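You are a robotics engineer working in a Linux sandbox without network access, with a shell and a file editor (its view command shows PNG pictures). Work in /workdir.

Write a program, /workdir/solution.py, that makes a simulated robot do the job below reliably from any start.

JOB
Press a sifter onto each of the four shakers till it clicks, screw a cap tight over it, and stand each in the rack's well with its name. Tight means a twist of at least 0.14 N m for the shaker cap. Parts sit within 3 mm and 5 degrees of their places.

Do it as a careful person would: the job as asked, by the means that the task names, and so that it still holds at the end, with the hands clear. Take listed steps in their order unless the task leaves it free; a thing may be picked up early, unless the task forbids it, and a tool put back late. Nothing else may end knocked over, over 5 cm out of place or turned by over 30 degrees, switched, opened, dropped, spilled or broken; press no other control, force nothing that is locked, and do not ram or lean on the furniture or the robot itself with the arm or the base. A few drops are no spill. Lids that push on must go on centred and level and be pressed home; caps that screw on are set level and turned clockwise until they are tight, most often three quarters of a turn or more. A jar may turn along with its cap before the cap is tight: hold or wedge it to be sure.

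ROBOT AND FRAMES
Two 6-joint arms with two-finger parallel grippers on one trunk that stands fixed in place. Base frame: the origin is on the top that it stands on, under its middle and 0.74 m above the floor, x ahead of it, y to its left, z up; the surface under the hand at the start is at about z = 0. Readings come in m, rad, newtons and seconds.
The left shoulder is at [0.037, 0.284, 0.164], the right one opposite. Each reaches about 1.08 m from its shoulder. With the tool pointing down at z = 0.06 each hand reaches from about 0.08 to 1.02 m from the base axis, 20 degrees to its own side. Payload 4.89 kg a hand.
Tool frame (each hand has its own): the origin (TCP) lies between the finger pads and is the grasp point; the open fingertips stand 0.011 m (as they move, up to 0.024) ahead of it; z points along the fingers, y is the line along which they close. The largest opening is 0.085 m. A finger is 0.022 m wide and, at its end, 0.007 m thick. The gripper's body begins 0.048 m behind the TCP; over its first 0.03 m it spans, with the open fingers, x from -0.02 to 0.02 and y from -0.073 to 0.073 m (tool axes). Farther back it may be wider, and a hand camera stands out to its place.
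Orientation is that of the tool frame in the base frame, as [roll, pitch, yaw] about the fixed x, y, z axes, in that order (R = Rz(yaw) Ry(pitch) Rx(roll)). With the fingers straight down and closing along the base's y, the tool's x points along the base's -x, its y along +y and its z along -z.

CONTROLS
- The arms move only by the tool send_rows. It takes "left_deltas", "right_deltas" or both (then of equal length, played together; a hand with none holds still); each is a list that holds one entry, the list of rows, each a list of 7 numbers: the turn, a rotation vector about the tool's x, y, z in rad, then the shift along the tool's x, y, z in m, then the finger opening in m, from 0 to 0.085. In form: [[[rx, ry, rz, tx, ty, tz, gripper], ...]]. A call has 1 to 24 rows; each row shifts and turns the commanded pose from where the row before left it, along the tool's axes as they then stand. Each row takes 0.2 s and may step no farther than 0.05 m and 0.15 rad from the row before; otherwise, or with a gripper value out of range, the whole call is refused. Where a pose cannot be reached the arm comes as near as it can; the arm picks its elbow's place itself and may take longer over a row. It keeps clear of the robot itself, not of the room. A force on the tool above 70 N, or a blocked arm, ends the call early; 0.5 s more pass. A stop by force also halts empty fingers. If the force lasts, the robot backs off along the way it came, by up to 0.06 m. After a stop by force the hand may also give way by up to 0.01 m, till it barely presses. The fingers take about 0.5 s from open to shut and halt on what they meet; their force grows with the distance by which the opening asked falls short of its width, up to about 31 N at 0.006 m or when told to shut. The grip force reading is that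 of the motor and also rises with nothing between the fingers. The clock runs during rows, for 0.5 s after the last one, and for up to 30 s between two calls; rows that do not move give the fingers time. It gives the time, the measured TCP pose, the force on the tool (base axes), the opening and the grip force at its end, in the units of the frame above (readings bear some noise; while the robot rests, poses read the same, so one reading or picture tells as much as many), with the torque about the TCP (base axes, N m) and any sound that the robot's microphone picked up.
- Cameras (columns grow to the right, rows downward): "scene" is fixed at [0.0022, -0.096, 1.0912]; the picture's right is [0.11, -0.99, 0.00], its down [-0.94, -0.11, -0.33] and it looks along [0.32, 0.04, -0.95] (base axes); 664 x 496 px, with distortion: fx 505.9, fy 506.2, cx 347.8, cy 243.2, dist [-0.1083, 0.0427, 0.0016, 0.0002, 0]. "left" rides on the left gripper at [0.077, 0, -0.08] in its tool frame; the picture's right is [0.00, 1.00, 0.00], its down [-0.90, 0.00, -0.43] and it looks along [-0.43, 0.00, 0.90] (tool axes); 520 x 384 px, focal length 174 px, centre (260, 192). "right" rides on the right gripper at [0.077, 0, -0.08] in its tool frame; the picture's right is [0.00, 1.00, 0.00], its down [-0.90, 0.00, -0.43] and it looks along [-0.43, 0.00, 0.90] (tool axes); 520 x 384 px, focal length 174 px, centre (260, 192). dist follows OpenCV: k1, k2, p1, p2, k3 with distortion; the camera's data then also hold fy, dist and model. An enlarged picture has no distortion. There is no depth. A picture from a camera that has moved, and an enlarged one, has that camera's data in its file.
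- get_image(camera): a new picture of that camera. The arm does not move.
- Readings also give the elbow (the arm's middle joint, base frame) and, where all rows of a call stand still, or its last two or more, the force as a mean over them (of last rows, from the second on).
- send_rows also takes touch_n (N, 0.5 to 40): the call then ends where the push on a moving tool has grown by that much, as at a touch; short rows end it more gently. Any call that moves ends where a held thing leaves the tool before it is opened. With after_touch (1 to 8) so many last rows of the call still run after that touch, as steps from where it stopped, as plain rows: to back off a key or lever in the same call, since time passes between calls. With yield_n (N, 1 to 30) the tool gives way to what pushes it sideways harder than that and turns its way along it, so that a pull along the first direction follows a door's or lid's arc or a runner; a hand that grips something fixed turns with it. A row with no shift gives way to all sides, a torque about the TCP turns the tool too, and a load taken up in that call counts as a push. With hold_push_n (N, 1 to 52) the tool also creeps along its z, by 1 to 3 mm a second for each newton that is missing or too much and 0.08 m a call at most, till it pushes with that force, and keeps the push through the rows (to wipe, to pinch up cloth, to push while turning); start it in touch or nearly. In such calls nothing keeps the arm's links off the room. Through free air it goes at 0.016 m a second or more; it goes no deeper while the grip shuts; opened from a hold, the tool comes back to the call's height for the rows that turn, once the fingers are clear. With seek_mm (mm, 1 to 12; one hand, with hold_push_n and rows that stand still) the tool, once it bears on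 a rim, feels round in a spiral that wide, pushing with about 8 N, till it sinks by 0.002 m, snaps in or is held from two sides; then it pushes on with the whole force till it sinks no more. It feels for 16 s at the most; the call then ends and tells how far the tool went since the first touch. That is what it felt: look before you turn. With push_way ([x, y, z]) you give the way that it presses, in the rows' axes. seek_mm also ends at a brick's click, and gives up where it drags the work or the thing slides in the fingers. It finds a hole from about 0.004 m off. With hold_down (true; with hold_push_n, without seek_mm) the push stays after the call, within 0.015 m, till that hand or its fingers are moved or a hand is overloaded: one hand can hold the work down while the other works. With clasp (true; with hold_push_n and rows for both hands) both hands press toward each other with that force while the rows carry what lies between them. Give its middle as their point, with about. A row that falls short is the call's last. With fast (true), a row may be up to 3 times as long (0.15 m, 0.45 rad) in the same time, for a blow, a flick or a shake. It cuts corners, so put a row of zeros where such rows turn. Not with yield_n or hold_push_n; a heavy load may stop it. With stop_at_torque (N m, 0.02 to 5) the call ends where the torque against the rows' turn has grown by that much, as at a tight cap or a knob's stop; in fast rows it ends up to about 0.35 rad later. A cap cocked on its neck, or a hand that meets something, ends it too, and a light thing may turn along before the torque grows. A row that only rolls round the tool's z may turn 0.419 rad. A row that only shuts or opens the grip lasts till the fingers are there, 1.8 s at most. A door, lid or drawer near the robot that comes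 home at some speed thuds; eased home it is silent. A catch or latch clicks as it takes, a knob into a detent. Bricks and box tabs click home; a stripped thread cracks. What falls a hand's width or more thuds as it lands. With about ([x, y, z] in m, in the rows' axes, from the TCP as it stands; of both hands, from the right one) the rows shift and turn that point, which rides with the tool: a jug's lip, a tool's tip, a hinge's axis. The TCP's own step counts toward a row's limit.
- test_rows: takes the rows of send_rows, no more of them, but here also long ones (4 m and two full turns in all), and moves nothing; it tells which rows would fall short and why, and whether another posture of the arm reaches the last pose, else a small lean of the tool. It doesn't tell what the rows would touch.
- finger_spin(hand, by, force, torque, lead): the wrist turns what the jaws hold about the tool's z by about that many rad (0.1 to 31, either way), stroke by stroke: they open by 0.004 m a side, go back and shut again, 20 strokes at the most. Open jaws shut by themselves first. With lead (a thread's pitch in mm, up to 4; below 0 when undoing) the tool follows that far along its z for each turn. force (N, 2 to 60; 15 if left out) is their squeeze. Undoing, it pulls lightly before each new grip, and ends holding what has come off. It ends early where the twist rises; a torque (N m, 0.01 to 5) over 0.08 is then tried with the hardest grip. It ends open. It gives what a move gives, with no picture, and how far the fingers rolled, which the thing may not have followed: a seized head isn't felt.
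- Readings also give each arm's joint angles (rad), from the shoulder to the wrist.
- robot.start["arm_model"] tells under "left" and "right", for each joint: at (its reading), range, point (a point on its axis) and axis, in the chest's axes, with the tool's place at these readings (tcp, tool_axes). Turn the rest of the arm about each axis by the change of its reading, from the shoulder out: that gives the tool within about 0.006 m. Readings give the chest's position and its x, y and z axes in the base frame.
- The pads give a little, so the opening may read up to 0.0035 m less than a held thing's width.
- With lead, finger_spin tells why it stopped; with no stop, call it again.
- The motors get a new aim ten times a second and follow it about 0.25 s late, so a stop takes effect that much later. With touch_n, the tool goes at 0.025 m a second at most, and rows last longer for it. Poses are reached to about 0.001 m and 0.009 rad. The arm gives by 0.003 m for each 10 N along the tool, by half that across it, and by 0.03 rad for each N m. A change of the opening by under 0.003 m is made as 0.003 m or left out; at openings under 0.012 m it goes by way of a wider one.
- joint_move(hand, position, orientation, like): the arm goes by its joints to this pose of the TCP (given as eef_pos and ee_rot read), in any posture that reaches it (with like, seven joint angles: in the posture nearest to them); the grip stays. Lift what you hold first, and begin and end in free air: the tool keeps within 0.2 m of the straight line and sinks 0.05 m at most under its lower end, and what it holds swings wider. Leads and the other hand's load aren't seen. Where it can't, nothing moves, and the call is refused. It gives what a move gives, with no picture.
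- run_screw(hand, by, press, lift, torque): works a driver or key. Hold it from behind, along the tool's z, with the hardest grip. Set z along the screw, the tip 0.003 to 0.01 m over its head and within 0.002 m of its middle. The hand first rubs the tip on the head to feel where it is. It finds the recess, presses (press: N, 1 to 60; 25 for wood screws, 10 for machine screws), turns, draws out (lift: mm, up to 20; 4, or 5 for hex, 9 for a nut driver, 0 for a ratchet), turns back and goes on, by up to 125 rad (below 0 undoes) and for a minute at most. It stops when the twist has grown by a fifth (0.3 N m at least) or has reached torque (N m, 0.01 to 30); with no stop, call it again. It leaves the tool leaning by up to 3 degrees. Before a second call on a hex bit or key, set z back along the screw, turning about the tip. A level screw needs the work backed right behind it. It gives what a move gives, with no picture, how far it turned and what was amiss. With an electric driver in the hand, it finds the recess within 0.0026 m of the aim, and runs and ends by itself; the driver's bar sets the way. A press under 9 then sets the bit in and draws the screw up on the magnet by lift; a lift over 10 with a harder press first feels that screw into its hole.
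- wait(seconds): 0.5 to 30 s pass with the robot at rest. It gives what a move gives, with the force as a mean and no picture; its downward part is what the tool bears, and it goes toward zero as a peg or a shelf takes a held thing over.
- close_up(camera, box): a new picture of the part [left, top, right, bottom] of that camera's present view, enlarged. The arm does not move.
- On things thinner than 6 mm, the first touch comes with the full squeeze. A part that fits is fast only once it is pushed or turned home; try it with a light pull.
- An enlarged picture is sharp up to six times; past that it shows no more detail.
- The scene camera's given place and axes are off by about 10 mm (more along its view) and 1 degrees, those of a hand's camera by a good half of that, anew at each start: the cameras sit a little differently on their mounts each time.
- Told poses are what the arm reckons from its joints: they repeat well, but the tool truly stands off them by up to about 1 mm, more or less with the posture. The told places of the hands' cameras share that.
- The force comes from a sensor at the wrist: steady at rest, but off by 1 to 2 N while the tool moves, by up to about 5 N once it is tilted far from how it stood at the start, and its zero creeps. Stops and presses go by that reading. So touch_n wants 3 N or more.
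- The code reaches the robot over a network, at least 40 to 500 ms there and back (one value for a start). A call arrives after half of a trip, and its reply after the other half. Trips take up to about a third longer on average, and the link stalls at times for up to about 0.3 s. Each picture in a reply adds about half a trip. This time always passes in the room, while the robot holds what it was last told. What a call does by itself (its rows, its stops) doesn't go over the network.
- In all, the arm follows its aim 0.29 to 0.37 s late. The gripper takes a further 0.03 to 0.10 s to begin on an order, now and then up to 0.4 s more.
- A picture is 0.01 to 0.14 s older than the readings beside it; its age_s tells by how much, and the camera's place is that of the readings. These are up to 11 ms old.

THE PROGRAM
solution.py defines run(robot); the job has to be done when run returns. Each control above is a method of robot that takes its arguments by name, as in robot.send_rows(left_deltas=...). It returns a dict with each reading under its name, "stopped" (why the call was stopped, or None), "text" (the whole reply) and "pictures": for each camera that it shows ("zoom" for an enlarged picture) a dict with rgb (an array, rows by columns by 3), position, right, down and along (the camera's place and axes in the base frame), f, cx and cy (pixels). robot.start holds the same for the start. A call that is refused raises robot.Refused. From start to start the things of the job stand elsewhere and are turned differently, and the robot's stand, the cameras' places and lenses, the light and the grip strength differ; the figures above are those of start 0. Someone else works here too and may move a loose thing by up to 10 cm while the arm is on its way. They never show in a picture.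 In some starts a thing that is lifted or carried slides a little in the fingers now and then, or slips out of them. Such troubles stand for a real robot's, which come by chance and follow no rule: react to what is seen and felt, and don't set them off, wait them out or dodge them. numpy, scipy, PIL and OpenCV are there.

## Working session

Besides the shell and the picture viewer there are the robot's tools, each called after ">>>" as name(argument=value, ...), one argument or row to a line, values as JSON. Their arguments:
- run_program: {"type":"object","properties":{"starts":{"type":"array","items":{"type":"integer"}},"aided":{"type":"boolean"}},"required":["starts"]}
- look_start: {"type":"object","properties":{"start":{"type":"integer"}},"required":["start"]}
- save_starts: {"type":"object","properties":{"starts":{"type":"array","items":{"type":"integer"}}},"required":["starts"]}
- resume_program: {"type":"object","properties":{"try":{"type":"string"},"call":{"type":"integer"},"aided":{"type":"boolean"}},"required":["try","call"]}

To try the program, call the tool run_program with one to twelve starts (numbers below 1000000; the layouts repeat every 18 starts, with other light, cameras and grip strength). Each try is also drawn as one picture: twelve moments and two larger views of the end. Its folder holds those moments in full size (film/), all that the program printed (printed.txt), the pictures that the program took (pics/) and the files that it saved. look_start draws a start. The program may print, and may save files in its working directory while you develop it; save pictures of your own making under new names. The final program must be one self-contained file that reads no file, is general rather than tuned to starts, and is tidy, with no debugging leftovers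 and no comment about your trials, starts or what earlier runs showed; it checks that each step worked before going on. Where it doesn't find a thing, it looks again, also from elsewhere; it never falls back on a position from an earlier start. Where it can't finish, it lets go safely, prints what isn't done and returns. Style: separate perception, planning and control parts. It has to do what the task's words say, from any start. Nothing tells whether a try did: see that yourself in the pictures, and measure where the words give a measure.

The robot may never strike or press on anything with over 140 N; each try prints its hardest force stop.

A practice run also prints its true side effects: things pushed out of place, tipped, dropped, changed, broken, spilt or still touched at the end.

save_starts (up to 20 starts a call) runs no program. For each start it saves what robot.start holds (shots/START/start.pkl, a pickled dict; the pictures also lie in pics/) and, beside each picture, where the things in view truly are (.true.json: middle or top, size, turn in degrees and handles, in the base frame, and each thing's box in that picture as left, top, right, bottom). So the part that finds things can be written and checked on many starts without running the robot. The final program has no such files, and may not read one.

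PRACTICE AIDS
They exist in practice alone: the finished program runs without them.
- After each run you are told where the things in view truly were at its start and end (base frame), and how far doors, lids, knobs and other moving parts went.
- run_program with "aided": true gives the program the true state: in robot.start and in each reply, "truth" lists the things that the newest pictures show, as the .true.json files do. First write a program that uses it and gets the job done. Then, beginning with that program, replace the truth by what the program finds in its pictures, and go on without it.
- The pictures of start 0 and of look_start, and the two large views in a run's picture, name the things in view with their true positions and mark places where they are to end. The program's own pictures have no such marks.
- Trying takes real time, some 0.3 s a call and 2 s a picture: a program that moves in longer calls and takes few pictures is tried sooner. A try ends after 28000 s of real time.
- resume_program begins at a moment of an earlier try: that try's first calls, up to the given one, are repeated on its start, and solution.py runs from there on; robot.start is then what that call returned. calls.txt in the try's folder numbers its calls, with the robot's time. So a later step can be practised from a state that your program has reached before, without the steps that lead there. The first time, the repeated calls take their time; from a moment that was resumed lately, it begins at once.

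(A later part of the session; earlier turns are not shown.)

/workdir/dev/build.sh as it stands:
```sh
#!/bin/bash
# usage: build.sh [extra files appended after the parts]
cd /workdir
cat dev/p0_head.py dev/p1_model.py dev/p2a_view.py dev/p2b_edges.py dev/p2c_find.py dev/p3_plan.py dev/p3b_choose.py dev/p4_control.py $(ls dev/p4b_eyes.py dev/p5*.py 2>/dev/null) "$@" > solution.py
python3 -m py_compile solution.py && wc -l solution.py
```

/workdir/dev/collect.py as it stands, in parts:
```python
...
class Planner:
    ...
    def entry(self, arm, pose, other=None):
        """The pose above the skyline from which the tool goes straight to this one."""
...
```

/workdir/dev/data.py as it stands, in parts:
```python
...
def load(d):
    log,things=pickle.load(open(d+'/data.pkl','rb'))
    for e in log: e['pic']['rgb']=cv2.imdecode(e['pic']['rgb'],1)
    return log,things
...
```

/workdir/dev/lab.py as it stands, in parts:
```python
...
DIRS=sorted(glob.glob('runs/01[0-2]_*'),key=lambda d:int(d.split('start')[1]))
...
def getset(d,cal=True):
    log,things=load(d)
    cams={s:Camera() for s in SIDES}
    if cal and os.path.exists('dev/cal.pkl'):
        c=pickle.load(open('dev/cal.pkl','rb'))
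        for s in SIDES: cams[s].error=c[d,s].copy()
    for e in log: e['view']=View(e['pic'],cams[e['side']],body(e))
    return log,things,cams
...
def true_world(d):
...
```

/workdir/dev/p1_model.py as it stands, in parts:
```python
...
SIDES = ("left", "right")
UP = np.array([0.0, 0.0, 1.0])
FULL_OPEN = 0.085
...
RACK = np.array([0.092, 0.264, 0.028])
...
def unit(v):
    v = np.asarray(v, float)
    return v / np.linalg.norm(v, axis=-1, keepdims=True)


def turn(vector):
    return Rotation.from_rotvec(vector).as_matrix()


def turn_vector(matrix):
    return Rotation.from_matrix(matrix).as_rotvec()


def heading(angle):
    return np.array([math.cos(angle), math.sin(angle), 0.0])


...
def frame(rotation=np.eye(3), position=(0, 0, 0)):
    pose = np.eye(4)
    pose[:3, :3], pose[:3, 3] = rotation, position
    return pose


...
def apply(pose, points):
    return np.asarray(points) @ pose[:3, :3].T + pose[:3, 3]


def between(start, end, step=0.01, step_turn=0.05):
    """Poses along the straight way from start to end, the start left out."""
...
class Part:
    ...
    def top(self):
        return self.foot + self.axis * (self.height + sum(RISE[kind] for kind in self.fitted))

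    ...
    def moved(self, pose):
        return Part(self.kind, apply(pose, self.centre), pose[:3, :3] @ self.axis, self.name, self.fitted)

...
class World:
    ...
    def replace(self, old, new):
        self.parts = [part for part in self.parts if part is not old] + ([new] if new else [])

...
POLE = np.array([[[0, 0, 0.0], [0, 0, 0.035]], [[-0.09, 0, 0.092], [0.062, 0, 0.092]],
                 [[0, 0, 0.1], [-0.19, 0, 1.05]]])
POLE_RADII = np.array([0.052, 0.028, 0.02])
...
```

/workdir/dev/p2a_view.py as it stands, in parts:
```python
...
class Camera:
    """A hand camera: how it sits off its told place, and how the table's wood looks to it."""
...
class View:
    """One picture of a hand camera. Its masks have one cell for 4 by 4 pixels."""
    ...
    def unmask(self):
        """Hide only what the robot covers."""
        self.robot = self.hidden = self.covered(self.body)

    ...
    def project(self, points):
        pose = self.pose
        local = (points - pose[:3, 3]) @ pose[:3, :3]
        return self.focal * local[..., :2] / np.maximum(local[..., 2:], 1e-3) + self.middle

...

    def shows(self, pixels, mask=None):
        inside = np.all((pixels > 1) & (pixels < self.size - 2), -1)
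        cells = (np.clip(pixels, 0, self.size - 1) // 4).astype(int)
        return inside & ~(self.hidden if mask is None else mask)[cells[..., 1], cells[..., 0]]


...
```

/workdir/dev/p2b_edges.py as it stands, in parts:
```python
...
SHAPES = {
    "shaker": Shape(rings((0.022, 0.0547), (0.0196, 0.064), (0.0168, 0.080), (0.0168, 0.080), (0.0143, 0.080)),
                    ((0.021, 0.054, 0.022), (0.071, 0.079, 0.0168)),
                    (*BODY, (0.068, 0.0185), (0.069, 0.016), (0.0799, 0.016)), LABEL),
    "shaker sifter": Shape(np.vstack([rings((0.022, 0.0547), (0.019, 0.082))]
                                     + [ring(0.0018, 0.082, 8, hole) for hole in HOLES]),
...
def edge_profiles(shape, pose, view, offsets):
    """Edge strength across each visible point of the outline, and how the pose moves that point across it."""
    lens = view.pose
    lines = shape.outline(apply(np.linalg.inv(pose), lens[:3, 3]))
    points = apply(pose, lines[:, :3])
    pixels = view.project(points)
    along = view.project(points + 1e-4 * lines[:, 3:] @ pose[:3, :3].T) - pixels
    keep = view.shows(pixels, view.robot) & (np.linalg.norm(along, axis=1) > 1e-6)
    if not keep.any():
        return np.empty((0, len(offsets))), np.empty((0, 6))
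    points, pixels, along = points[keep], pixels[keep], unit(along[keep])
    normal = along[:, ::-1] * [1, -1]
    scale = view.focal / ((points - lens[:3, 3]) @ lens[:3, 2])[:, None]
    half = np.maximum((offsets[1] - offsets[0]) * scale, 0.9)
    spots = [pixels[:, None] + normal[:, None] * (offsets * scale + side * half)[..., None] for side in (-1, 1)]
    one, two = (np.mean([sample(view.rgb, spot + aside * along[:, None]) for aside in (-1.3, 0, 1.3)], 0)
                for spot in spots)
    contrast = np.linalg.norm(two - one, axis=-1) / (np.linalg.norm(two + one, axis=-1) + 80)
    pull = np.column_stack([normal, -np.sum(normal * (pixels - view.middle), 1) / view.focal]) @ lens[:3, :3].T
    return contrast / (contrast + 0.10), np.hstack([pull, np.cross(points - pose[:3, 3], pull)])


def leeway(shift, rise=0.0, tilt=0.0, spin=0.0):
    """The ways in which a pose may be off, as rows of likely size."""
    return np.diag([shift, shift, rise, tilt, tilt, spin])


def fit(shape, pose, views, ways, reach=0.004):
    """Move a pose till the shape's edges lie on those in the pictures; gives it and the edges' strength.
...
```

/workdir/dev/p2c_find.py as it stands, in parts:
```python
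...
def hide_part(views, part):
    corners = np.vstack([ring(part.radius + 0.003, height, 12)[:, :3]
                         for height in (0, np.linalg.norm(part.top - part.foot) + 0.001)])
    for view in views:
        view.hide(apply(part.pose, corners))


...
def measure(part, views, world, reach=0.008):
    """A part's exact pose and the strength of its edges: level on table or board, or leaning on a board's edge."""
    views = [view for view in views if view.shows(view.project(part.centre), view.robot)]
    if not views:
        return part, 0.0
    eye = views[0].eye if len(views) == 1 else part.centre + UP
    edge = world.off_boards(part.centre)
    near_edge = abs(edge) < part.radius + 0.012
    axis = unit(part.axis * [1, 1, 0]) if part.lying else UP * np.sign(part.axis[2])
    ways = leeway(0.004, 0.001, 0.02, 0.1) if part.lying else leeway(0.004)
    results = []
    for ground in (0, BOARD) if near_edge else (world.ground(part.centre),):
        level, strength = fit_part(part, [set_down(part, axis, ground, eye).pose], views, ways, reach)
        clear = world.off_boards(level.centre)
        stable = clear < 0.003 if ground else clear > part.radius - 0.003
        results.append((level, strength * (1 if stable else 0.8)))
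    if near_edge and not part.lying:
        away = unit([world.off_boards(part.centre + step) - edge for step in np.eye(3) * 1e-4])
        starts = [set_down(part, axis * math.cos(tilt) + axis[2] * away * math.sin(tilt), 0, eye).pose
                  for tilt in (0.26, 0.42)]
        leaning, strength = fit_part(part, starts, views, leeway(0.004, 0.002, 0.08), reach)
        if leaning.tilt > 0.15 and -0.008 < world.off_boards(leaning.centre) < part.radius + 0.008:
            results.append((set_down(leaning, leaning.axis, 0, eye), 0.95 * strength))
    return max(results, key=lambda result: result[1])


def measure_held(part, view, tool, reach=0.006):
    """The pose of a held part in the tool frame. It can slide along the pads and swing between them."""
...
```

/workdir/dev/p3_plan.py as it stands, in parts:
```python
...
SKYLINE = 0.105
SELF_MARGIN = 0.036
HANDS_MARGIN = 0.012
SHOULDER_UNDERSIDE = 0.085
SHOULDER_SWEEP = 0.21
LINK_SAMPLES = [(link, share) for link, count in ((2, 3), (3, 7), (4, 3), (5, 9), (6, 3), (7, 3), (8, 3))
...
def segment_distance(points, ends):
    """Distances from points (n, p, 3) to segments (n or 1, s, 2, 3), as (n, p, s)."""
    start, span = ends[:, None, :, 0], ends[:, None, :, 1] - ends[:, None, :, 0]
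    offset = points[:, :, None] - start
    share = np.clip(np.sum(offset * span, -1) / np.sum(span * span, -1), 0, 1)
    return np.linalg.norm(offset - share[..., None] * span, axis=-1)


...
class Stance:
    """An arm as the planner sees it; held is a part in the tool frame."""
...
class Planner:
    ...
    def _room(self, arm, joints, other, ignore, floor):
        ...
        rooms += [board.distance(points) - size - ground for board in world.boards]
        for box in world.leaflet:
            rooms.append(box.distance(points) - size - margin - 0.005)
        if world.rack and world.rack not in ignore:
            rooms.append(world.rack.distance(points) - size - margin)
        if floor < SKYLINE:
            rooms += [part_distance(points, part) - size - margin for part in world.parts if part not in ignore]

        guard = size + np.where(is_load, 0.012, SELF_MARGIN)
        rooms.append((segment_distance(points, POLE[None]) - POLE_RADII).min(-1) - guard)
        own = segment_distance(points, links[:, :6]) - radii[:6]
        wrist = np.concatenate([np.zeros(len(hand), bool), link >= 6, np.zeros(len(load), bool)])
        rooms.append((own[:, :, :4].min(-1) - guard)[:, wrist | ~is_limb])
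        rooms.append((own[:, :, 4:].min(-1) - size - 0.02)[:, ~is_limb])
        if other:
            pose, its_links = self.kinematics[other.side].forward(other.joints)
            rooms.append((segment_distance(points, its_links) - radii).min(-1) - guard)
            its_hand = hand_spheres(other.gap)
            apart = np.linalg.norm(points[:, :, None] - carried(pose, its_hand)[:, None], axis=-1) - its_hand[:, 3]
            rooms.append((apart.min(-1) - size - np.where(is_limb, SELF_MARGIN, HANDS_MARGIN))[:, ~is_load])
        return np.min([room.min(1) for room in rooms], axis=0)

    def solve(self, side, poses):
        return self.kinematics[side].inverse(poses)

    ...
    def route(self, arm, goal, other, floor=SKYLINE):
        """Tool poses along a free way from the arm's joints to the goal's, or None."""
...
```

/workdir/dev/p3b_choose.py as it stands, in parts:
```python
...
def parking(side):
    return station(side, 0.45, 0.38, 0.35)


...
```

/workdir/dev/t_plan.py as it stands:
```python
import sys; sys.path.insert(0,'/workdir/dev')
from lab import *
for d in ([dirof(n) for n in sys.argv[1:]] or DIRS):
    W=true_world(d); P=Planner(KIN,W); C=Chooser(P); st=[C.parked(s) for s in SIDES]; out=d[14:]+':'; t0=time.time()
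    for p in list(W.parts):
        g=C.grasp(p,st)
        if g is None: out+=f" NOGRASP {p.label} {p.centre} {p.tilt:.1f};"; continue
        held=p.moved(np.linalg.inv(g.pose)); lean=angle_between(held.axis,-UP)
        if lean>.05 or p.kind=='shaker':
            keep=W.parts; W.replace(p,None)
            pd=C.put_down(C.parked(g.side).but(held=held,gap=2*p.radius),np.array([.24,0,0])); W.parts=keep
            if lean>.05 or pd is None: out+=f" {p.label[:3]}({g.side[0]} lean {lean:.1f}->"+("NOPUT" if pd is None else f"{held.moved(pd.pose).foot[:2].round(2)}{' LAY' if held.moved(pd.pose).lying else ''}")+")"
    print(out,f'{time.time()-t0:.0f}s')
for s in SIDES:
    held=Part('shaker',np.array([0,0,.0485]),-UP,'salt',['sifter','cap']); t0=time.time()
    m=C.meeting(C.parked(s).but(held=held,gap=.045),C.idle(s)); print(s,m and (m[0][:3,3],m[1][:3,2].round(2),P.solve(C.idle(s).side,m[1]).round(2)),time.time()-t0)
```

```bash
cd /workdir && sed -n '/^def run/,$p' dev/collect.py | cut -c1-220; python3 - <<'EOF'
import pickle,glob
s=pickle.load(open(glob.glob('/workdir/shots/*/start.pkl')[0],'rb')); print([k for k in s]); print(s['text'][-300:])
EOF
```

```text
def run(robot):
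    link=Link(robot); st=robot.start
    K={s:Kinematics(s,st['arm_model'][s],np.array(st['chest position'])) for s in SIDES}
    W=World(); P=Planner(K,W); arms={s:Arm(link,s) for s in SIDES}
    W.leaflet=[leaflet_box((0.45,0,0),0,0.38),leaflet_box((0.53,0,0),0,0.38)]
    log=[]; things={}
    def note(o,side,tag):
        for t in o['truth']: things[(t['name'],tuple(t['centre']))]=t
        p=dict(next(iter(o['pictures'].values()))); p['rgb']=cv2.imencode('.png',p['rgb'])[1]
        log.append(dict(side=side,tag=tag,pic=p,pose=arms[side].pose,joints={s:arms[s].joints for s in SIDES}))
    def oth(a): return arms['left' if a.side=='right' else 'right']
    def go(a,T):
        path=P.route(a.stance,P.solve(a.side,T)[0],oth(a).stance)
        if path is None: print('no route',a.side,T[:3,3]); return False
        a.follow(np.concatenate([path])); return True
    def zoom(a,X,half,tag):
        T=a.pose; c=T[:3,:3].T@(X-T[:3,3])-[0.077,0,-0.08]
        d=np.array([c[1],c@[-0.9026,0,-0.4305],c@[-0.4305,0,0.9026]]); u=173.7*d[:2]/d[2]+[260,192]
        h=max(32,173.7*half/d[2]); w=h*520/384
        x0=np.clip(u[0]-w,0,520-2*w); y0=np.clip(u[1]-h,0,384-2*h)
        note(robot.close_up(camera=a.side,box=[int(x0),int(y0),int(x0+2*w),int(y0+2*h)]),a.side,tag)
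    for a in arms.values():
        T=a.pose; T[2,3]=max(T[2,3],0.35); a.line(T,0.045)
    for s in ('right','left'): go(arms[s],station(s,0.45,0.38,0.35,0))
    for s in SIDES:
        a=arms[s]
        for i,sp in enumerate([(0.45,0.38,0.35,0),(0.32,0.40,0.30,0.3),(0.27,0.14,0.30,0.3),(0.40,0.12,0.35,0)]):
            if not go(a,station(s,*sp)): continue
            note(robot.get_image(camera=s),s,('survey',i))
            for b in ([0,20,290,234],[230,20,520,234]): note(robot.close_up(camera=s,box=b),s,('tile',i))
        go(a,station(s,0.45,0.38,0.35,0))
    for (n,c),t in things.items():
        if n=='leaflet':
            yaw=math.radians(t['yaw']+90); W.leaflet=[leaflet_box(np.array([c[0],c[1],0])-0.0965*heading(yaw),yaw)]; W.far=c[0]+0.12; W.left=c[1]+0.64
    for s in SIDES:
        a=arms[s]; sg=1 if s=='left' else -1
        for (n,c),t in sorted(things.items(),key=lambda e:e[0][1][1]):
            if n in('leaflet','green board') or (c[1]*sg<0 and n!='shaker rack') or (c[1]==0 and sg<0): continue
            X=np.array(c); top=X[2]+(0.04 if 'shaker' in n[-6:] and t['tilt']<45 else 0)
            for xt in (0.077,0.0):
                cands=[]
                for tilt in (0,0.3,0.6,0.85):
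                    for az in ([0] if tilt==0 else np.arange(12)*math.pi/6):
                        for yaw in np.arange(12)*math.pi/6:
                            for dist in (0.07,0.13,0.17):
                                R=turn(heading(az)*tilt)@pointing_down(yaw)
                                cands.append(frame(R,np.array([X[0],X[1],top])-R@[xt,0,dist]))
                cands=np.array(cands); q=P.solve(s,cands); r=P.room(a.stance,q,oth(a).stance,floor=SKYLINE)
                cam=cands[:,:3,3]+cands[:,:3,:3]@np.array([0.077,0,-0.08]); v=cam-X; ang=np.arccos(unit(v)[:,2])
                cost=np.where(r>0.004,(ang if xt else np.arccos(-cands[:,2,2].clip(-1,1)))+3*np.linalg.norm(v,axis=1)+0.03*np.abs(np.nan_to_num(q)-a.joints).sum(1),np.inf)
                if not np.isfinite(cost.min()): print('no look',n,c); continue
                try:
                    if go(a,cands[cost.argmin()]): zoom(a,np.array([X[0],X[1],(X[2]+top)/2]),0.11 if n=='shaker rack' else 0.055 if n[-6:]=='shaker' else 0.04,('part',n,c))
                except Trouble as e: print(e,n,c,link.last['text'][-300:])
        go(a,station(s,0.45,0.38,0.35,0))
    pickle.dump((log,list(things.values())),open('data.pkl','wb'))
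    print(len(things),'things')
['stopped', 'text', 'time_s', 'left_eef_pos', 'left_ee_rot', 'left_ft_force', 'left_wrist_torque', 'left_finger_gap', 'left_gripper_force', 'left_joint angles', 'left_elbow', 'right_eef_pos', 'right_ee_rot', 'right_ft_force', 'right_wrist_torque', 'right_finger_gap', 'right_gripper_force', 'right_joint angles', 'right_elbow', 'chest position', 'chest axes', 'pictures', 'arm_model']
 0.0]
right_wrist_torque: [0.0, 0.0, 0.0]
right_finger_gap: 0.0853
right_gripper_force: 0.1
right_joint angles: [0.154, -0.012, 0.0, 1.672, 1.658, 1.571, 0.154]
right_elbow: [0.0529, -0.414, 0.5889]
chest position: [-0.0, 0.0002, 0.164]
chest axes: [[1.0, 0.0, 0.0], [0.0, 1.0, 0.0], [0.0, 0.0, 1.0]]
```

```bash
cd /workdir && ls runs | tr '\n' ' '; cat runs/00*/printed.txt | grep -v '^      T' | cut -c1-330 | grep -i -E 'stop|heard|seek|push' | awk '{k=$0; gsub(/[-0-9.]+/,"",k); gsub(/ +/," ",k); if(!(k in s)){s[k]=1; print}}' | head -30; sed -n 1,12p runs/009*/calls.txt | cut -c1-200
```

```text
002_start1 003_start0 004_start0 005_start9 006_start5 007_start8 008_start8 009_start8 010_start1 010_start6 011_start18 011_start20 011_start21 011_start22 011_start23 011_start25 011_start27 011_start28 012_start26 012_start29 012_start30 012_start31 012_start32 012_start33 012_start34 012_start35 013_start0 dict_keys(['stopped', 'text', '2.82 times; it has an f, cx and cy of its own', 'truth', 'pictures']) {'position': array([ 0.0022, -0.096 ,  1.0912]), 'right': array([ 0.1121, -0.9937,  0.    ]), 'down': array([-0.9392, -0.106 , -0.3266]), 'along': array([ 0.3245,  0.0366, -0.9452]), 'f': 1429.1, 'cx': 427.6, 'cy': 532.7, 'age_s'
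chest axes: [[1.0, -0.0001, 0.0], [0.0001, 1.0, 0.0], [0.0, 0.0, 1.0]] dict_keys(['stopped', 'text', 'time_s', 'left_eef_pos', 'left_ee_rot', 'left_ft_force', 'left_wrist_torque', 'left_finger_gap', 'left_gripper_force', 'left_joint angles', 'left_elbow', 'right_eef_pos', 'right_ee_rot', 'right_ft_force', 'right_wrist_torque', '
right go [ 0.255 -0.169  0.1  ] err [0.8 0.2 8.8] rot [-0.03 -0.11  0.09] F [-0.2, -0.1, 1.4] gap 0.0381 stopped in row 1 (right hand): the force on the tool changed by as much as was asked; the commanded pose now lies on the row's line, as far along as the tool got t 15.2
    touch time_s: 15.2 | right_eef_pos: [0.2558, -0.1688, 0.1088] | right_ee_rot: [3.141, 0.002, 3.14] | right_ft_force: [-0.2, -0.1, 1.4] | right_wrist_torque: [0.03, -0.08, 0.0] | right_finger_gap: 0.0381 | right_gripper_force: 31.3 | stopped in row 1 (right hand): the force on the tool changed by as much as was asked; the com
    push15 time_s: 18.6 | right_eef_pos: [0.2558, -0.1683, 0.1086] | right_ee_rot: [-3.141, 0.005, 3.14] | right_ft_force: [-0.6, -1.4, 14.1] | right_mean force: [-1.11, -1.52, 13.44] | right_wrist_torque: [-0.01, -0.05, -0.01] | right_finger_gap: 0.0381 | right_gripper_force: 30.7 | stopped: None
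    push30 time_s: 21.9 | right_eef_pos: [0.2563, -0.1683, 0.094] | right_ee_rot: [-3.141, 0.005, -3.142] | right_ft_force: [-2.1, -2.1, 21.2] | right_mean force: [-1.71, -1.55, 20.08] | right_wrist_torque: [-0.1, -0.07, 0.05] | right_finger_gap: 0.0375 | right_gripper_force: 30.2 | heard: snap | stopped: None
    touch time_s: 36.9 | right_eef_pos: [0.2555, -0.1689, 0.1165] | right_ee_rot: [-3.14, -0.002, 3.141] | right_ft_force: [-1.0, -0.5, 1.5] | right_wrist_torque: [0.05, -0.09, 0.0] | right_finger_gap: 0.0 | right_gripper_force: 21.2 | stopped in row 1 (right hand): the force on the tool changed by as much as was asked; the comm
    turn time_s: 39.2 | right_eef_pos: [0.2563, -0.1686, 0.1164] | right_ee_rot: [3.138, 0.004, 2.693] | right_ft_force: [-0.9, -1.3, 10.6] | right_mean force: [-0.56, -0.83, 9.9] | right_wrist_torque: [0.03, -0.15, 0.02] | right_finger_gap: 0.0 | right_gripper_force: 20.6 | stopped: None
ok [0.35, -0.3, 0.05] 'every row is in reach' ['stopped', 'every row is in reach', 'pictures']
near [0.27, -0.405, 0.03] "right hand would fall short: row 1 (row 1: the arm would meet the robot's body; short by 0.03 m and 0.0 rad; no clear posture reaches the last pose from here; it does with the tool turned by [-0.192, 0.192, 0.0] rad about the base axes)" ['stopped', 'right hand would fall short', 'pictures']
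near yaw [0.27, -0.405, 0.03] "right hand would fall short: row 1 (row 1: the arm would meet the robot's body; short by 0.029 m and 0.192 rad; another posture of the arm reaches the last pose)" ['stopped', 'right hand would fall short', 'pictures']
pole [0.0, 0.0, 0.1] "right hand would fall short: row 1 (row 1: the arm would meet the robot's body; short by 0.058 m and 0.0 rad; no clear posture reaches the last pose from here)" ['stopped', 'right hand would fall short', 'pictures']
other [0.55, -0.02, 0.35] 'right hand would fall short: row 1 (row 1: the arm would meet the other arm; short by 0.074 m and 0.0 rad; no clear posture reaches the last pose from here; it does with the tool turned by [0.367, 0.367, 0.0] rad about the base axes)' ['stopped', 'right hand would fall short', 'pictures']
table [0.35, -0.3, -0.05] 'every row is in reach' ['stopped', 'every row is in reach', 'pictures']
far [0.16, 0.49, 0.05] 'right hand would fall short: row 1 (row 1: the arm would meet the other arm; short by 0.159 m and 0.262 rad; no clear posture reaches the last pose from here)' ['stopped', 'right hand would fall short', 'pictures']
touch t20.3 p[ 0.398  -0.3131  0.1087] q6 -0.08 F[-0.3, 0.8, 2.8] Tz 0.0 gap 0.038 gf 33.7 stopped in row 5 (right hand): the force on the tool changed by as much as was asked; the commanded pose now lies on the row's line, as far along as the tool got
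push t21.2 p[ 0.3981 -0.3131  0.1084] q6 -0.08 F[-0.8, 0.5, 6.3] Tz 0.01 gap 0.038 gf 34.2 
push t24.0 p[ 0.3986 -0.3127  0.1068] q6 -0.08 F[-3.1, -0.8, 16.6] Tz 0.01 gap 0.038 gf 33.7 heard: snap
dict_keys(['stopped', 'text', 'time_s', 'left_eef_pos', 'left_ee_rot', 'left_ft_force', 'left_wrist_torque', 'left_finger_gap', 'left_gripper_force', 'left_joint angles', 'left_elbow', 'right_eef_pos', 'right_ee_rot', 'right_ft_force', 'right_wrist_torque', 'right_finger_gap', 'right_gripper_force', 'right_joint angles', 'right_
1 1.3 s send_rows
2 3.3 s send_rows
3 5.6 s send_rows
4 6.7 s send_rows
5 8.6 s send_rows
6 9.7 s send_rows
7 10.7 s send_rows
8 11.6 s send_rows
9 12.5 s send_rows
10 14.4 s send_rows
11 15.9 s send_rows
12 17.7 s send_rows
```

```bash
cd /workdir && cut -c1-210 runs/009_start8/printed.txt | tail -42; ls dev/*.py | tr '\n' ' '
```

```text
turn t134.1 p[0.3007 0.0004 0.2433] q6 -0.79 F[0.87, 1.39, 2.35] Tz 0.01 gap 0.0445 gf 33.5 
turn t135.4 p[3.007e-01 3.000e-04 2.435e-01] q6 -0.67 F[1.02, 2.13, 1.77] Tz 0.03 gap 0.0445 gf 33.3 
      T [('salt shaker', [0.301, 0.0, 0.194], -29.0, 0), ('shaker cap', [0.301, 0.0, 0.228], -126.0, 0), ('shaker cap', [0.262, 0.004, 0.012], 19.0, 0)]
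turn t137.1 p[0.3002 0.0004 0.2434] q6 -0.55 F[2.51, 1.5, 1.36] Tz 0.01 gap 0.0445 gf 33.8 
turn t138.4 p[ 3.005e-01 -1.000e-04  2.431e-01] q6 -0.43 F[2.35, 2.37, 2.19] Tz 0.04 gap 0.0445 gf 33.3 
      T [('salt shaker', [0.3, -0.001, 0.194], -29.0, 0), ('shaker cap', [0.3, -0.001, 0.228], -139.0, 0), ('shaker cap', [0.262, 0.004, 0.012], 19.0, 0)]
turn t139.9 p[ 3.006e-01 -1.000e-04  2.431e-01] q6 -0.31 F[2.68, 2.35, 2.68] Tz 0.03 gap 0.0445 gf 33.7 
turn t141.2 p[3.007e-01 2.000e-04 2.430e-01] q6 -0.19 F[2.35, 1.35, 2.79] Tz 0.02 gap 0.0445 gf 33.3 
      T [('salt shaker', [0.3, 0.0, 0.194], -29.0, 0), ('shaker cap', [0.3, 0.0, 0.228], -153.0, 0), ('shaker cap', [0.262, 0.004, 0.012], 19.0, 0)]
turn t142.7 p[3.003e-01 2.000e-04 2.432e-01] q6 -0.07 F[3.01, 1.62, 2.42] Tz 0.03 gap 0.0445 gf 33.2 
turn t144.1 p[0.3006 0.0004 0.2428] q6 0.05 F[3.03, 0.39, 3.31] Tz 0.02 gap 0.0445 gf 34.0 
      T [('salt shaker', [0.3, 0.0, 0.194], -29.0, 0), ('shaker cap', [0.3, 0.0, 0.228], -167.0, 0), ('shaker cap', [0.262, 0.004, 0.012], 19.0, 0)]
turn t145.7 p[3.005e-01 2.000e-04 2.427e-01] q6 0.17 F[3.14, 1.1, 2.7] Tz 0.01 gap 0.0445 gf 33.2 
turn t147.0 p[3.010e-01 1.000e-04 2.426e-01] q6 0.29 F[2.28, 0.73, 3.65] Tz 0.03 gap 0.0445 gf 33.2 
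      T [('salt shaker', [0.3, 0.0, 0.193], -29.0, 0), ('shaker cap', [0.3, 0.0, 0.228], 179.0, 0), ('shaker cap', [0.262, 0.004, 0.012], 19.0, 0)]
turn t148.5 p[ 3.006e-01 -1.000e-04  2.428e-01] q6 0.41 F[3.05, 0.71, 3.19] Tz 0.0 gap 0.0445 gf 33.8 
turn t149.8 p[3.006e-01 2.000e-04 2.426e-01] q6 0.53 F[3.67, -0.64, 3.35] Tz 0.06 gap 0.0445 gf 33.3 
      T [('salt shaker', [0.3, 0.0, 0.194], -29.0, 0), ('shaker cap', [0.3, 0.0, 0.228], 166.0, 0), ('shaker cap', [0.262, 0.004, 0.012], 19.0, 0)]
turn t151.3 p[3.006e-01 3.000e-04 2.425e-01] q6 0.65 F[3.37, -0.67, 3.45] Tz 0.11 gap 0.0445 gf 33.2 
turn t152.6 p[ 0.301  -0.      0.2423] q6 0.76 F[2.23, -0.34, 3.91] Tz 0.18 gap 0.0445 gf 33.7 
      T [('salt shaker', [0.3, 0.0, 0.193], -30.0, 0), ('shaker cap', [0.3, 0.0, 0.227], 152.0, 0), ('shaker cap', [0.262, 0.004, 0.012], 19.0, 0)]
turn t154.1 p[3.006e-01 1.000e-04 2.423e-01] q6 0.89 F[2.98, -1.49, 3.95] Tz 0.24 gap 0.0445 gf 33.2 
turn t155.5 p[3.007e-01 3.000e-04 2.422e-01] q6 1.00 F[3.37, -1.29, 3.6] Tz 0.28 gap 0.0445 gf 33.6 
      T [('salt shaker', [0.3, 0.0, 0.193], -30.0, 0), ('shaker cap', [0.3, 0.0, 0.227], 139.0, 0), ('shaker cap', [0.262, 0.004, 0.012], 19.0, 0)]
turn t157.0 p[0.3002 0.0005 0.2419] q6 1.12 F[-0.74, 0.76, 3.88] Tz 0.19 gap 0.0445 gf 33.7 
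turn t158.3 p[3.000e-01 2.000e-04 2.421e-01] q6 1.24 F[0.44, 0.59, 2.6] Tz 0.18 gap 0.044 gf 33.3 
      T [('salt shaker', [0.301, 0.0, 0.194], -30.0, 0), ('shaker cap', [0.301, 0.0, 0.228], 139.0, 0), ('shaker cap', [0.262, 0.004, 0.012], 19.0, 0)]
turn t159.8 p[2.999e-01 1.000e-04 2.419e-01] q6 1.35 F[1.14, 1.73, 2.51] Tz 0.61 gap 0.044 gf 33.1 
turn t161.2 p[0.2997 0.     0.2417] q6 1.47 F[0.48, 0.25, 1.69] Tz 0.83 gap 0.044 gf 33.3 
      T [('salt shaker', [0.3, 0.0, 0.193], -39.0, 0), ('shaker cap', [0.3, 0.0, 0.227], 130.0, 0), ('shaker cap', [0.262, 0.004, 0.012], 19.0, 0)]
turn t162.7 p[ 3.001e-01 -1.000e-04  2.416e-01] q6 1.59 F[-0.6, 0.7, 1.92] Tz 0.55 gap 0.0445 gf 33.5 
turn t164.0 p[0.3003 0.     0.2414] q6 1.72 F[0.1, 0.84, 1.86] Tz 0.39 gap 0.0445 gf 34.2 
      T [('salt shaker', [0.3, 0.0, 0.194], -39.0, 0), ('shaker cap', [0.3, 0.0, 0.227], 130.0, 0), ('shaker cap', [0.262, 0.004, 0.012], 19.0, 0)]
turn t165.5 p[3.003e-01 3.000e-04 2.414e-01] q6 1.83 F[0.24, 0.68, 2.25] Tz 0.22 gap 0.044 gf 33.0 
turn t166.8 p[0.3003 0.0004 0.2413] q6 1.96 F[0.93, 0.64, 2.12] Tz 0.45 gap 0.0445 gf 34.2 
      T [('salt shaker', [0.3, 0.0, 0.194], -40.0, 0), ('shaker cap', [0.3, 0.0, 0.227], 129.0, 0), ('shaker cap', [0.262, 0.004, 0.012], 19.0, 0)]
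turn t168.3 p[ 3.001e-01 -1.000e-04  2.410e-01] q6 2.08 F[1.04, 1.84, 1.91] Tz 0.46 gap 0.0445 gf 33.6 
turn t169.6 p[3.004e-01 1.000e-04 2.411e-01] q6 2.20 F[0.96, 1.09, 1.51] Tz 0.25 gap 0.044 gf 33.0 
      T [('salt shaker', [0.3, 0.0, 0.193], -40.0, 0), ('shaker cap', [0.3, 0.0, 0.227], 129.0, 0), ('shaker cap', [0.262, 0.004, 0.012], 19.0, 0)]
turn t171.1 p[0.3003 0.0005 0.2409] q6 2.31 F[0.93, 2.47, 1.64] Tz 0.84 gap 0.044 gf 33.0 
turn t172.4 p[ 3.004e-01 -3.000e-04  2.410e-01] q6 2.44 F[1.17, 1.13, 1.29] Tz 0.51 gap 0.0445 gf 34.1 
      T [('salt shaker', [0.3, 0.0, 0.193], -41.0, 0), ('shaker cap', [0.3, 0.0, 0.227], 128.0, 0), ('shaker cap', [0.262, 0.004, 0.012], 19.0, 0)]
dev/base.py dev/collect.py dev/data.py dev/exp_common.py dev/gridview.py dev/lab.py dev/mont.py dev/p0_head.py dev/p1_model.py dev/p2a_view.py dev/p2b_edges.py dev/p2c_find.py dev/p3_plan.py dev/p3b_choose.py dev/p4_control.py dev/selfcol.py dev/t_cal.py dev/t_col.py dev/t_col2.py dev/t_dbg.py dev/t_dim.py dev/t_find.py dev/t_gen.py dev/t_hold.py dev/t_meas.py dev/t_plan.py dev/t_tint.py dev/t_why.py dev/v1.py dev/v2.py dev/v3.py dev/v4.py dev/v5.py dev/x_guard.py 
```

```bash
cd /workdir && python3 - <<'EOF'
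s=open('dev/p3_plan.py').read()
s=s.replace('''SELF_MARGIN = 0.036
HANDS_MARGIN = 0.012''','''SELF_MARGIN = 0.036
BASE_MARGIN = 0.031
POLE_MARGIN = 0.018
HANDS_MARGIN = 0.012''')
s=s.replace('''        guard = size + np.where(is_load, 0.012, SELF_MARGIN)
        rooms.append((segment_distance(points, POLE[None]) - POLE_RADII).min(-1) - guard)
''','''        def guard(for_hand):
            return size + np.select([is_load, is_hand], [0.012, for_hand], SELF_MARGIN)

        rooms.append((segment_distance(points, POLE[None]) - POLE_RADII).min(-1) - guard(POLE_MARGIN))
''')
s=s.replace("rooms.append((own[:, :, :4].min(-1) - guard)[:, wrist | ~is_limb])","rooms.append((own[:, :, :4].min(-1) - guard(BASE_MARGIN))[:, wrist | ~is_limb])")
s=s.replace("rooms.append((segment_distance(points, its_links) - radii).min(-1) - guard)","rooms.append((segment_distance(points, its_links) - radii).min(-1) - guard(SELF_MARGIN))")
open('dev/p3_plan.py','w').write(s)
s=open('dev/p2b_edges.py').read()
s=s.replace("keep = view.shows(pixels, view.robot) &","keep = view.shows(pixels) &")
open('dev/p2b_edges.py','w').write(s)
s=open('dev/p2c_find.py').read()
s=s.replace("view.shows(view.project(part.centre), view.robot)]","view.shows(view.project(part.centre))]")
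open('dev/p2c_find.py','w').write(s)
s=open('dev/p2a_view.py').read()
s=s.replace("def shows(self, pixels, mask=None):","def shows(self, pixels):").replace("~(self.hidden if mask is None else mask)[","~self.hidden[")
open('dev/p2a_view.py','w').write(s)
EOF
timeout 500 python3 dev/t_plan.py 6 28 29 31 32 | cut -c1-330
cat > dev/t_false.py <<'EOF'
import sys; sys.path.insert(0,'/workdir/dev')
from lab import *
import collections
R=collections.defaultdict(list); rng=np.random.default_rng(0)
for d in DIRS[::2]:
    log,things,cams=getset(d); W=true_world(d)
    for e in log:
        if e['tag'][0]!='part' or e['tag'][1]=='shaker rack': continue
        p=min(W.parts,key=lambda p:np.linalg.norm(p.centre-e['tag'][2]))
        if np.linalg.norm(p.centre-e['tag'][2])>.003: continue
        for off in (0,.02,.035):
            q=p.moved(frame(position=off*heading(rng.uniform(0,7))))
            f,s=measure(q,[e['view']],W,.012); ok=np.linalg.norm(f.centre-p.centre)<.004
            R[p.kind+('L' if p.lying else ''),ok].append(s)
for k in sorted(R): print(k,len(R[k]),np.percentile(R[k],[0,5,25,50,75,95,100]).round(2))
EOF
timeout 500 python3 dev/t_false.py
```

```text
6: sal(r lean 0.9->[0.24 0.02]) pep(l lean 1.2->[0.19 0.08] LAY) cay(l lean 1.9->[0.19 0.08] LAY) cap(l lean 0.7->[0.24 0.02]) sif(r lean 0.2->[0.24 0.02]) sif(l lean 0.2->[0.24 0.02]) 9s
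28: gar(r lean 0.9->[0.17 0.06]) sif(r lean 0.2->[0.17 0.06]) sif(r lean 0.2->[0.17 0.06]) cap(l lean 0.2->[0.16 0.06]) pep(l lean 0.7->[0.17 0.06]) 8s
29: cap(r lean 0.2->[0.17 0.03]) NOGRASP sifter [0.155 0.321 0.005] 0.0; cap(l lean 0.2->[0.16 0.03]) 10s
31: sal(r lean 0.9->[ 0.17 -0.03]) sif(l lean 0.5->[ 0.17 -0.03]) cap(l lean 0.5->[ 0.17 -0.03]) 8s
32: pep(l lean 1.9->[0.18 0.04] LAY) gar(r lean 0.9->[0.21 0.  ]) cay(l lean 0.2->[0.21 0.  ]) cap(r lean 0.2->[0.21 0.  ]) cap(r lean 0.7->[0.21 0.  ]) cap(l lean 0.5->[0.21 0.  ]) NOGRASP sifter [0.177 0.487 0.011] 0.3; 6s
left (array([ 3.20000000e-01, -9.38609086e-18,  2.48500000e-01]), array([-0.71,  0.71,  0.  ]), array([[ 0.24,  0.46,  1.84,  0.73,  0.54, -0.  ]])) 0.12311196327209473
right (array([3.20000000e-01, 9.38609086e-18, 2.48500000e-01]), array([-0.5 , -0.87,  0.  ]), array([[ 0.18,  0.34,  2.03,  0.8 ,  0.34, -0.  ]])) 0.11653590202331543
('cap', np.False_) 142 [0.   0.04 0.06 0.08 0.1  0.14 0.56]
('cap', np.True_) 74 [0.47 0.5  0.55 0.59 0.65 0.69 0.74]
('shaker', np.False_) 94 [0.05 0.06 0.09 0.11 0.16 0.31 0.38]
('shaker', np.True_) 80 [0.   0.29 0.42 0.45 0.48 0.53 0.57]
('shakerL', np.False_) 28 [0.05 0.07 0.14 0.18 0.26 0.39 0.4 ]
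('shakerL', np.True_) 14 [0.42 0.43 0.46 0.47 0.48 0.5  0.5 ]
('sifter', np.False_) 144 [0.   0.06 0.08 0.11 0.14 0.17 0.19]
('sifter', np.True_) 72 [0.54 0.57 0.66 0.72 0.77 0.79 0.81]
```

```bash
cd /workdir && cat > dev/p4_control.py <<'EOF'


# ============================================================================
# Control
# ============================================================================

ROW_SHIFT = 0.049
ROW_TURN = 0.148
ROW_ROLL = 0.41
TOUCH = 4.0


class Trouble(Exception):
    """A step did not work out; the job looks again and retries."""


class Link:
    """The line to the robot: keeps the last readings and what was heard."""

    def __init__(self, robot):
        self.robot, self.last, self.sounds = robot, robot.start, []

    def call(self, control, **arguments):
        try:
            reply = getattr(self.robot, control)(**arguments)
        except self.robot.Refused as refusal:
            raise Trouble(f"a call was refused: {refusal}") from refusal
        if "left_eef_pos" in reply:
            self.last = reply
        self.sounds += [line for line in reply["text"].splitlines() if line.startswith("heard")]
        return reply


class Arm:
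    """One arm: its last readings and its moves.

    held: the part in the fingers, in the tool frame.
    retreat: while the tool is down among the things, the place to which it can go straight back.
    """

    def __init__(self, link, side):
        self.link, self.side = link, side
        self.opening, self.held, self.retreat = FULL_OPEN, None, None

    def reading(self, name):
        return np.array(self.link.last[f"{self.side}_{name}"], float)

    @property
    def pose(self):
        return frame(Rotation.from_euler("xyz", self.reading("ee_rot")).as_matrix(), self.reading("eef_pos"))

    @property
    def joints(self):
        return np.delete(self.reading("joint angles"), 2)

    @property
    def gap(self):
        return float(self.reading("finger_gap"))

    @property
    def load(self):
        """The held part in the base frame."""
        return self.held.moved(self.pose)

    @property
    def stance(self):
        return Stance(self.side, self.joints, self.gap, self.held)

    def row(self, spin=(0, 0, 0), shift=(0, 0, 0)):
        return [float(value) for value in (*spin, *shift, self.opening)]

    def rows_through(self, poses, step):
        """Rows from the present pose through the given ones; they start and end gently."""
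        rows, last = [], self.pose
        for index, pose in enumerate(poses):
            if index + 1 < len(poses):
                leap = np.linalg.inv(last) @ poses[index + 1]
                ease = min(1.0, 0.5 + 0.25 * len(rows))
                if (np.linalg.norm(leap[:3, 3]) < step * ease
                        and np.linalg.norm(turn_vector(leap[:3, :3])) < 0.98 * ROW_TURN * ease):
                    continue
            for stop in between(last, pose, min(ROW_SHIFT, 1.1 * step), ROW_TURN):
                change = np.linalg.inv(last) @ stop
                rows.append(self.row(turn_vector(change[:3, :3]), change[:3, 3]))
                last = stop
        return rows

    def send(self, rows, **options):
        """Play rows; gives why they were stopped, or None."""
        for first in range(0, len(rows), 24):
            stopped = self.link.call("send_rows", **{f"{self.side}_deltas": [rows[first:first + 24]]}, **options)["stopped"]
            if self.held and not self.spans(self.held):
                lost, self.held = self.held, None
                raise Trouble(f"the {lost.label} slipped out of the {self.side} hand")
            if stopped:
                return stopped
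        return None

    def rest(self, count, **options):
        return self.send([self.row()] * count, **options)

    def miss(self, target):
        pose = self.pose
        return np.linalg.norm(pose[:3, 3] - target[:3, 3]), np.linalg.norm(turn_vector(pose[:3, :3].T @ target[:3, :3]))

    def follow(self, poses, step=0.045, **options):
        stopped = self.send(self.rows_through(poses, step), **options)
        distance, angle = self.miss(poses[-1])
        if stopped or distance > 0.008 or angle > 0.05:
            raise Trouble(f"the {self.side} arm did not arrive ({stopped or 'it fell short'})")

    def line(self, target, step=0.03, **options):
        self.follow(between(self.pose, target, 0.005, 0.03), step, **options)

    def settle(self, target):
        """Go straight to a pose and take out what error remains."""
        for _ in range(3):
            distance, angle = self.miss(target)
            if distance < 0.0004 and angle < 0.008:
                break
            self.line(target)

    def touch(self, depth, step=0.001):
        """Go slowly down by a depth at most; True if something was met on the way."""
        return bool(self.send([self.row(shift=-step * UP @ self.pose[:3, :3])] * math.ceil(depth / step), touch_n=TOUCH))

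    def roll(self, angle):
        count = math.ceil(abs(angle) / ROW_ROLL)
        if count and self.send([self.row(UP * angle / count)] * count):
            raise Trouble(f"the {self.side} wrist was blocked")

    def screw(self, angle, lead=0.0, **options):
        """Turn the held part clockwise about its own axis, and advance by the lead for each turn."""
        count, inward = math.ceil(angle / ROW_TURN), -self.held.axis
        step = inward * angle / count
        return self.send([self.row(step, step * lead / math.tau)] * count, about=self.held.top.tolist(), **options)

    def spans(self, part):
        return -0.005 < self.gap - 2 * part.radius < 0.002

    def grip(self, opening):
        if opening != self.opening:
            self.opening = opening
            self.rest(1)

    def seize(self, part):
        """Shut the fingers on a part; they centre it between them."""
        self.grip(0.0)
        if not self.spans(part):
            raise Trouble(f"the {self.side} hand missed the {part.label}")
        held = part.moved(np.linalg.inv(self.pose))
        self.held = replace(held, centre=held.centre * [1, 0, 1], axis=unit(held.axis * [1, 0, 1]))

    def release(self):
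        """Open the fingers a little; gives the part as it was left."""
        part, self.held = self.load, None
        self.grip(2 * part.radius + RELEASE)
        return part

    def back_out(self):
        if self.retreat is not None:
            self.line(frame(self.pose[:3, :3], self.retreat))
            self.retreat = None


class Mover:
    """Moves the two arms about above the things."""

    def __init__(self, link, planner):
        self.planner = planner
        self.arms = {side: Arm(link, side) for side in SIDES}

    def other(self, arm):
        return self.arms[SIDES[arm.side == "left"]]

    def travel(self, arm, pose):
        arm.back_out()
        distance, angle = arm.miss(pose)
        if distance > 0.002 or angle > 0.01:
            path = self.planner.route(arm.stance, self.planner.solve(arm.side, pose)[0], self.other(arm).stance)
            if path is None:
                raise Trouble(f"the {arm.side} arm has no free way")
            arm.follow(path)

    def park(self, arm):
        self.travel(arm, parking(arm.side))

    def go(self, arm, pose):
        """Take one arm to a pose, with the other one out of its way."""
        self.park(self.other(arm))
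        self.travel(arm, pose)

    def enter(self, arm, entry):
        """Go to a pose from which the tool will go down among the things."""
        self.go(arm, entry)
        arm.retreat = entry[:3, 3]
EOF
cat > dev/p4b_eyes.py <<'EOF'


# ============================================================================
# Looking
# ============================================================================

TILES = ((0, 0.05, 0.56, 0.61), (0.44, 0.05, 1, 0.61))
STATIONS = ((0.45, 0.38, 0.35, 0), (0.32, 0.40, 0.30, 0.3), (0.27, 0.14, 0.30, 0.3), (0.40, 0.12, 0.35, 0))
NOOKS = ((0.25, 0.52), (0.45, 0.5), (0.6, 0.35), (0.4, 0.12), (0.2, 0.08), (0.02, 0.17), (0.17, 0.32))
CLEAR_EDGES = {"shaker": 0.25, "sifter": 0.36, "cap": 0.33}


class Eyes:
    """Takes pictures with the hand cameras and measures single things in them."""

    def __init__(self, link, mover):
        self.link, self.mover, self.world = link, mover, mover.planner.world
        self.cameras = {side: Camera() for side in SIDES}
        self.first = {side: (View(link.last["pictures"][side], self.cameras[side], self.body()), arm.pose)
                      for side, arm in mover.arms.items()}

    def body(self):
        return np.vstack([self.mover.planner.body(arm.stance) for arm in self.mover.arms.values()])

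    def shot(self, arm, box):
        reply = self.link.call("close_up", camera=arm.side, box=[round(edge) for edge in box])
        view = View(reply["pictures"]["zoom"], self.cameras[arm.side], self.body())
        if arm.held:
            hide_part([view], arm.load)
        return view

    def tiles(self, arm):
        return [self.shot(arm, np.multiply(tile, np.tile(self.first[arm.side][0].size, 2))) for tile in TILES]

    def zoom(self, arm, point, radius):
        """An enlarged picture of what lies round a point."""
        view, tool = self.first[arm.side]
        point = apply(tool @ np.linalg.inv(arm.pose), point)
        depth = (point - view.eye) @ view.pose[:3, 2]
        half = view.size * np.clip(view.focal * radius / depth / view.size[1], 1 / 12, 1 / 2)
        corner = np.clip(view.project(point) - half, 0, view.size - 2 * half)
        return self.shot(arm, [*corner, *(corner + 2 * half)])

    def check_part(self, arm, part):
        """Measure a part on the table afresh; the world takes the result."""
        view = self.zoom(arm, part.centre, 0.065 if part.kind == "shaker" else 0.05)
        found, strength = max((measure(part, [view], self.world, reach) for reach in (0.008, 0.025)),
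                              key=lambda result: result[1])
        if strength < CLEAR_EDGES[part.kind]:
            raise Trouble(f"the {part.label} is not where it was")
        self.world.replace(part, found)
        return found

    def check_held(self, arm):
        """Measure how the held part sits in the fingers."""
        view = self.zoom(arm, arm.load.centre, 0.055 if arm.held.kind == "shaker" else 0.035)
        view.unmask()
        held, strength = measure_held(arm.held, view, arm.pose)
        if strength < CLEAR_EDGES["shaker"]:
            raise Trouble(f"the {held.label} does not sit well in the fingers")
        arm.held = held

    def check_rack(self, arm):
        """Measure the rack afresh; the shakers in its wells follow."""
        world = self.world
        view = self.zoom(arm, apply(world.rack.pose, UP * RACK[2]), 0.12)
        for part in world.parts:
            if part.kind == "shaker":
                hide_part([view], part)
        pose, strength = fit(SHAPES["rack"], world.rack.pose, [view], leeway(0.004, spin=0.02), 0.008)
        if strength < CLEAR_RACK:
            raise Trouble("the rack is not where it was")
        world.rack.pose = pose
EOF
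```

```text
(no output)
```

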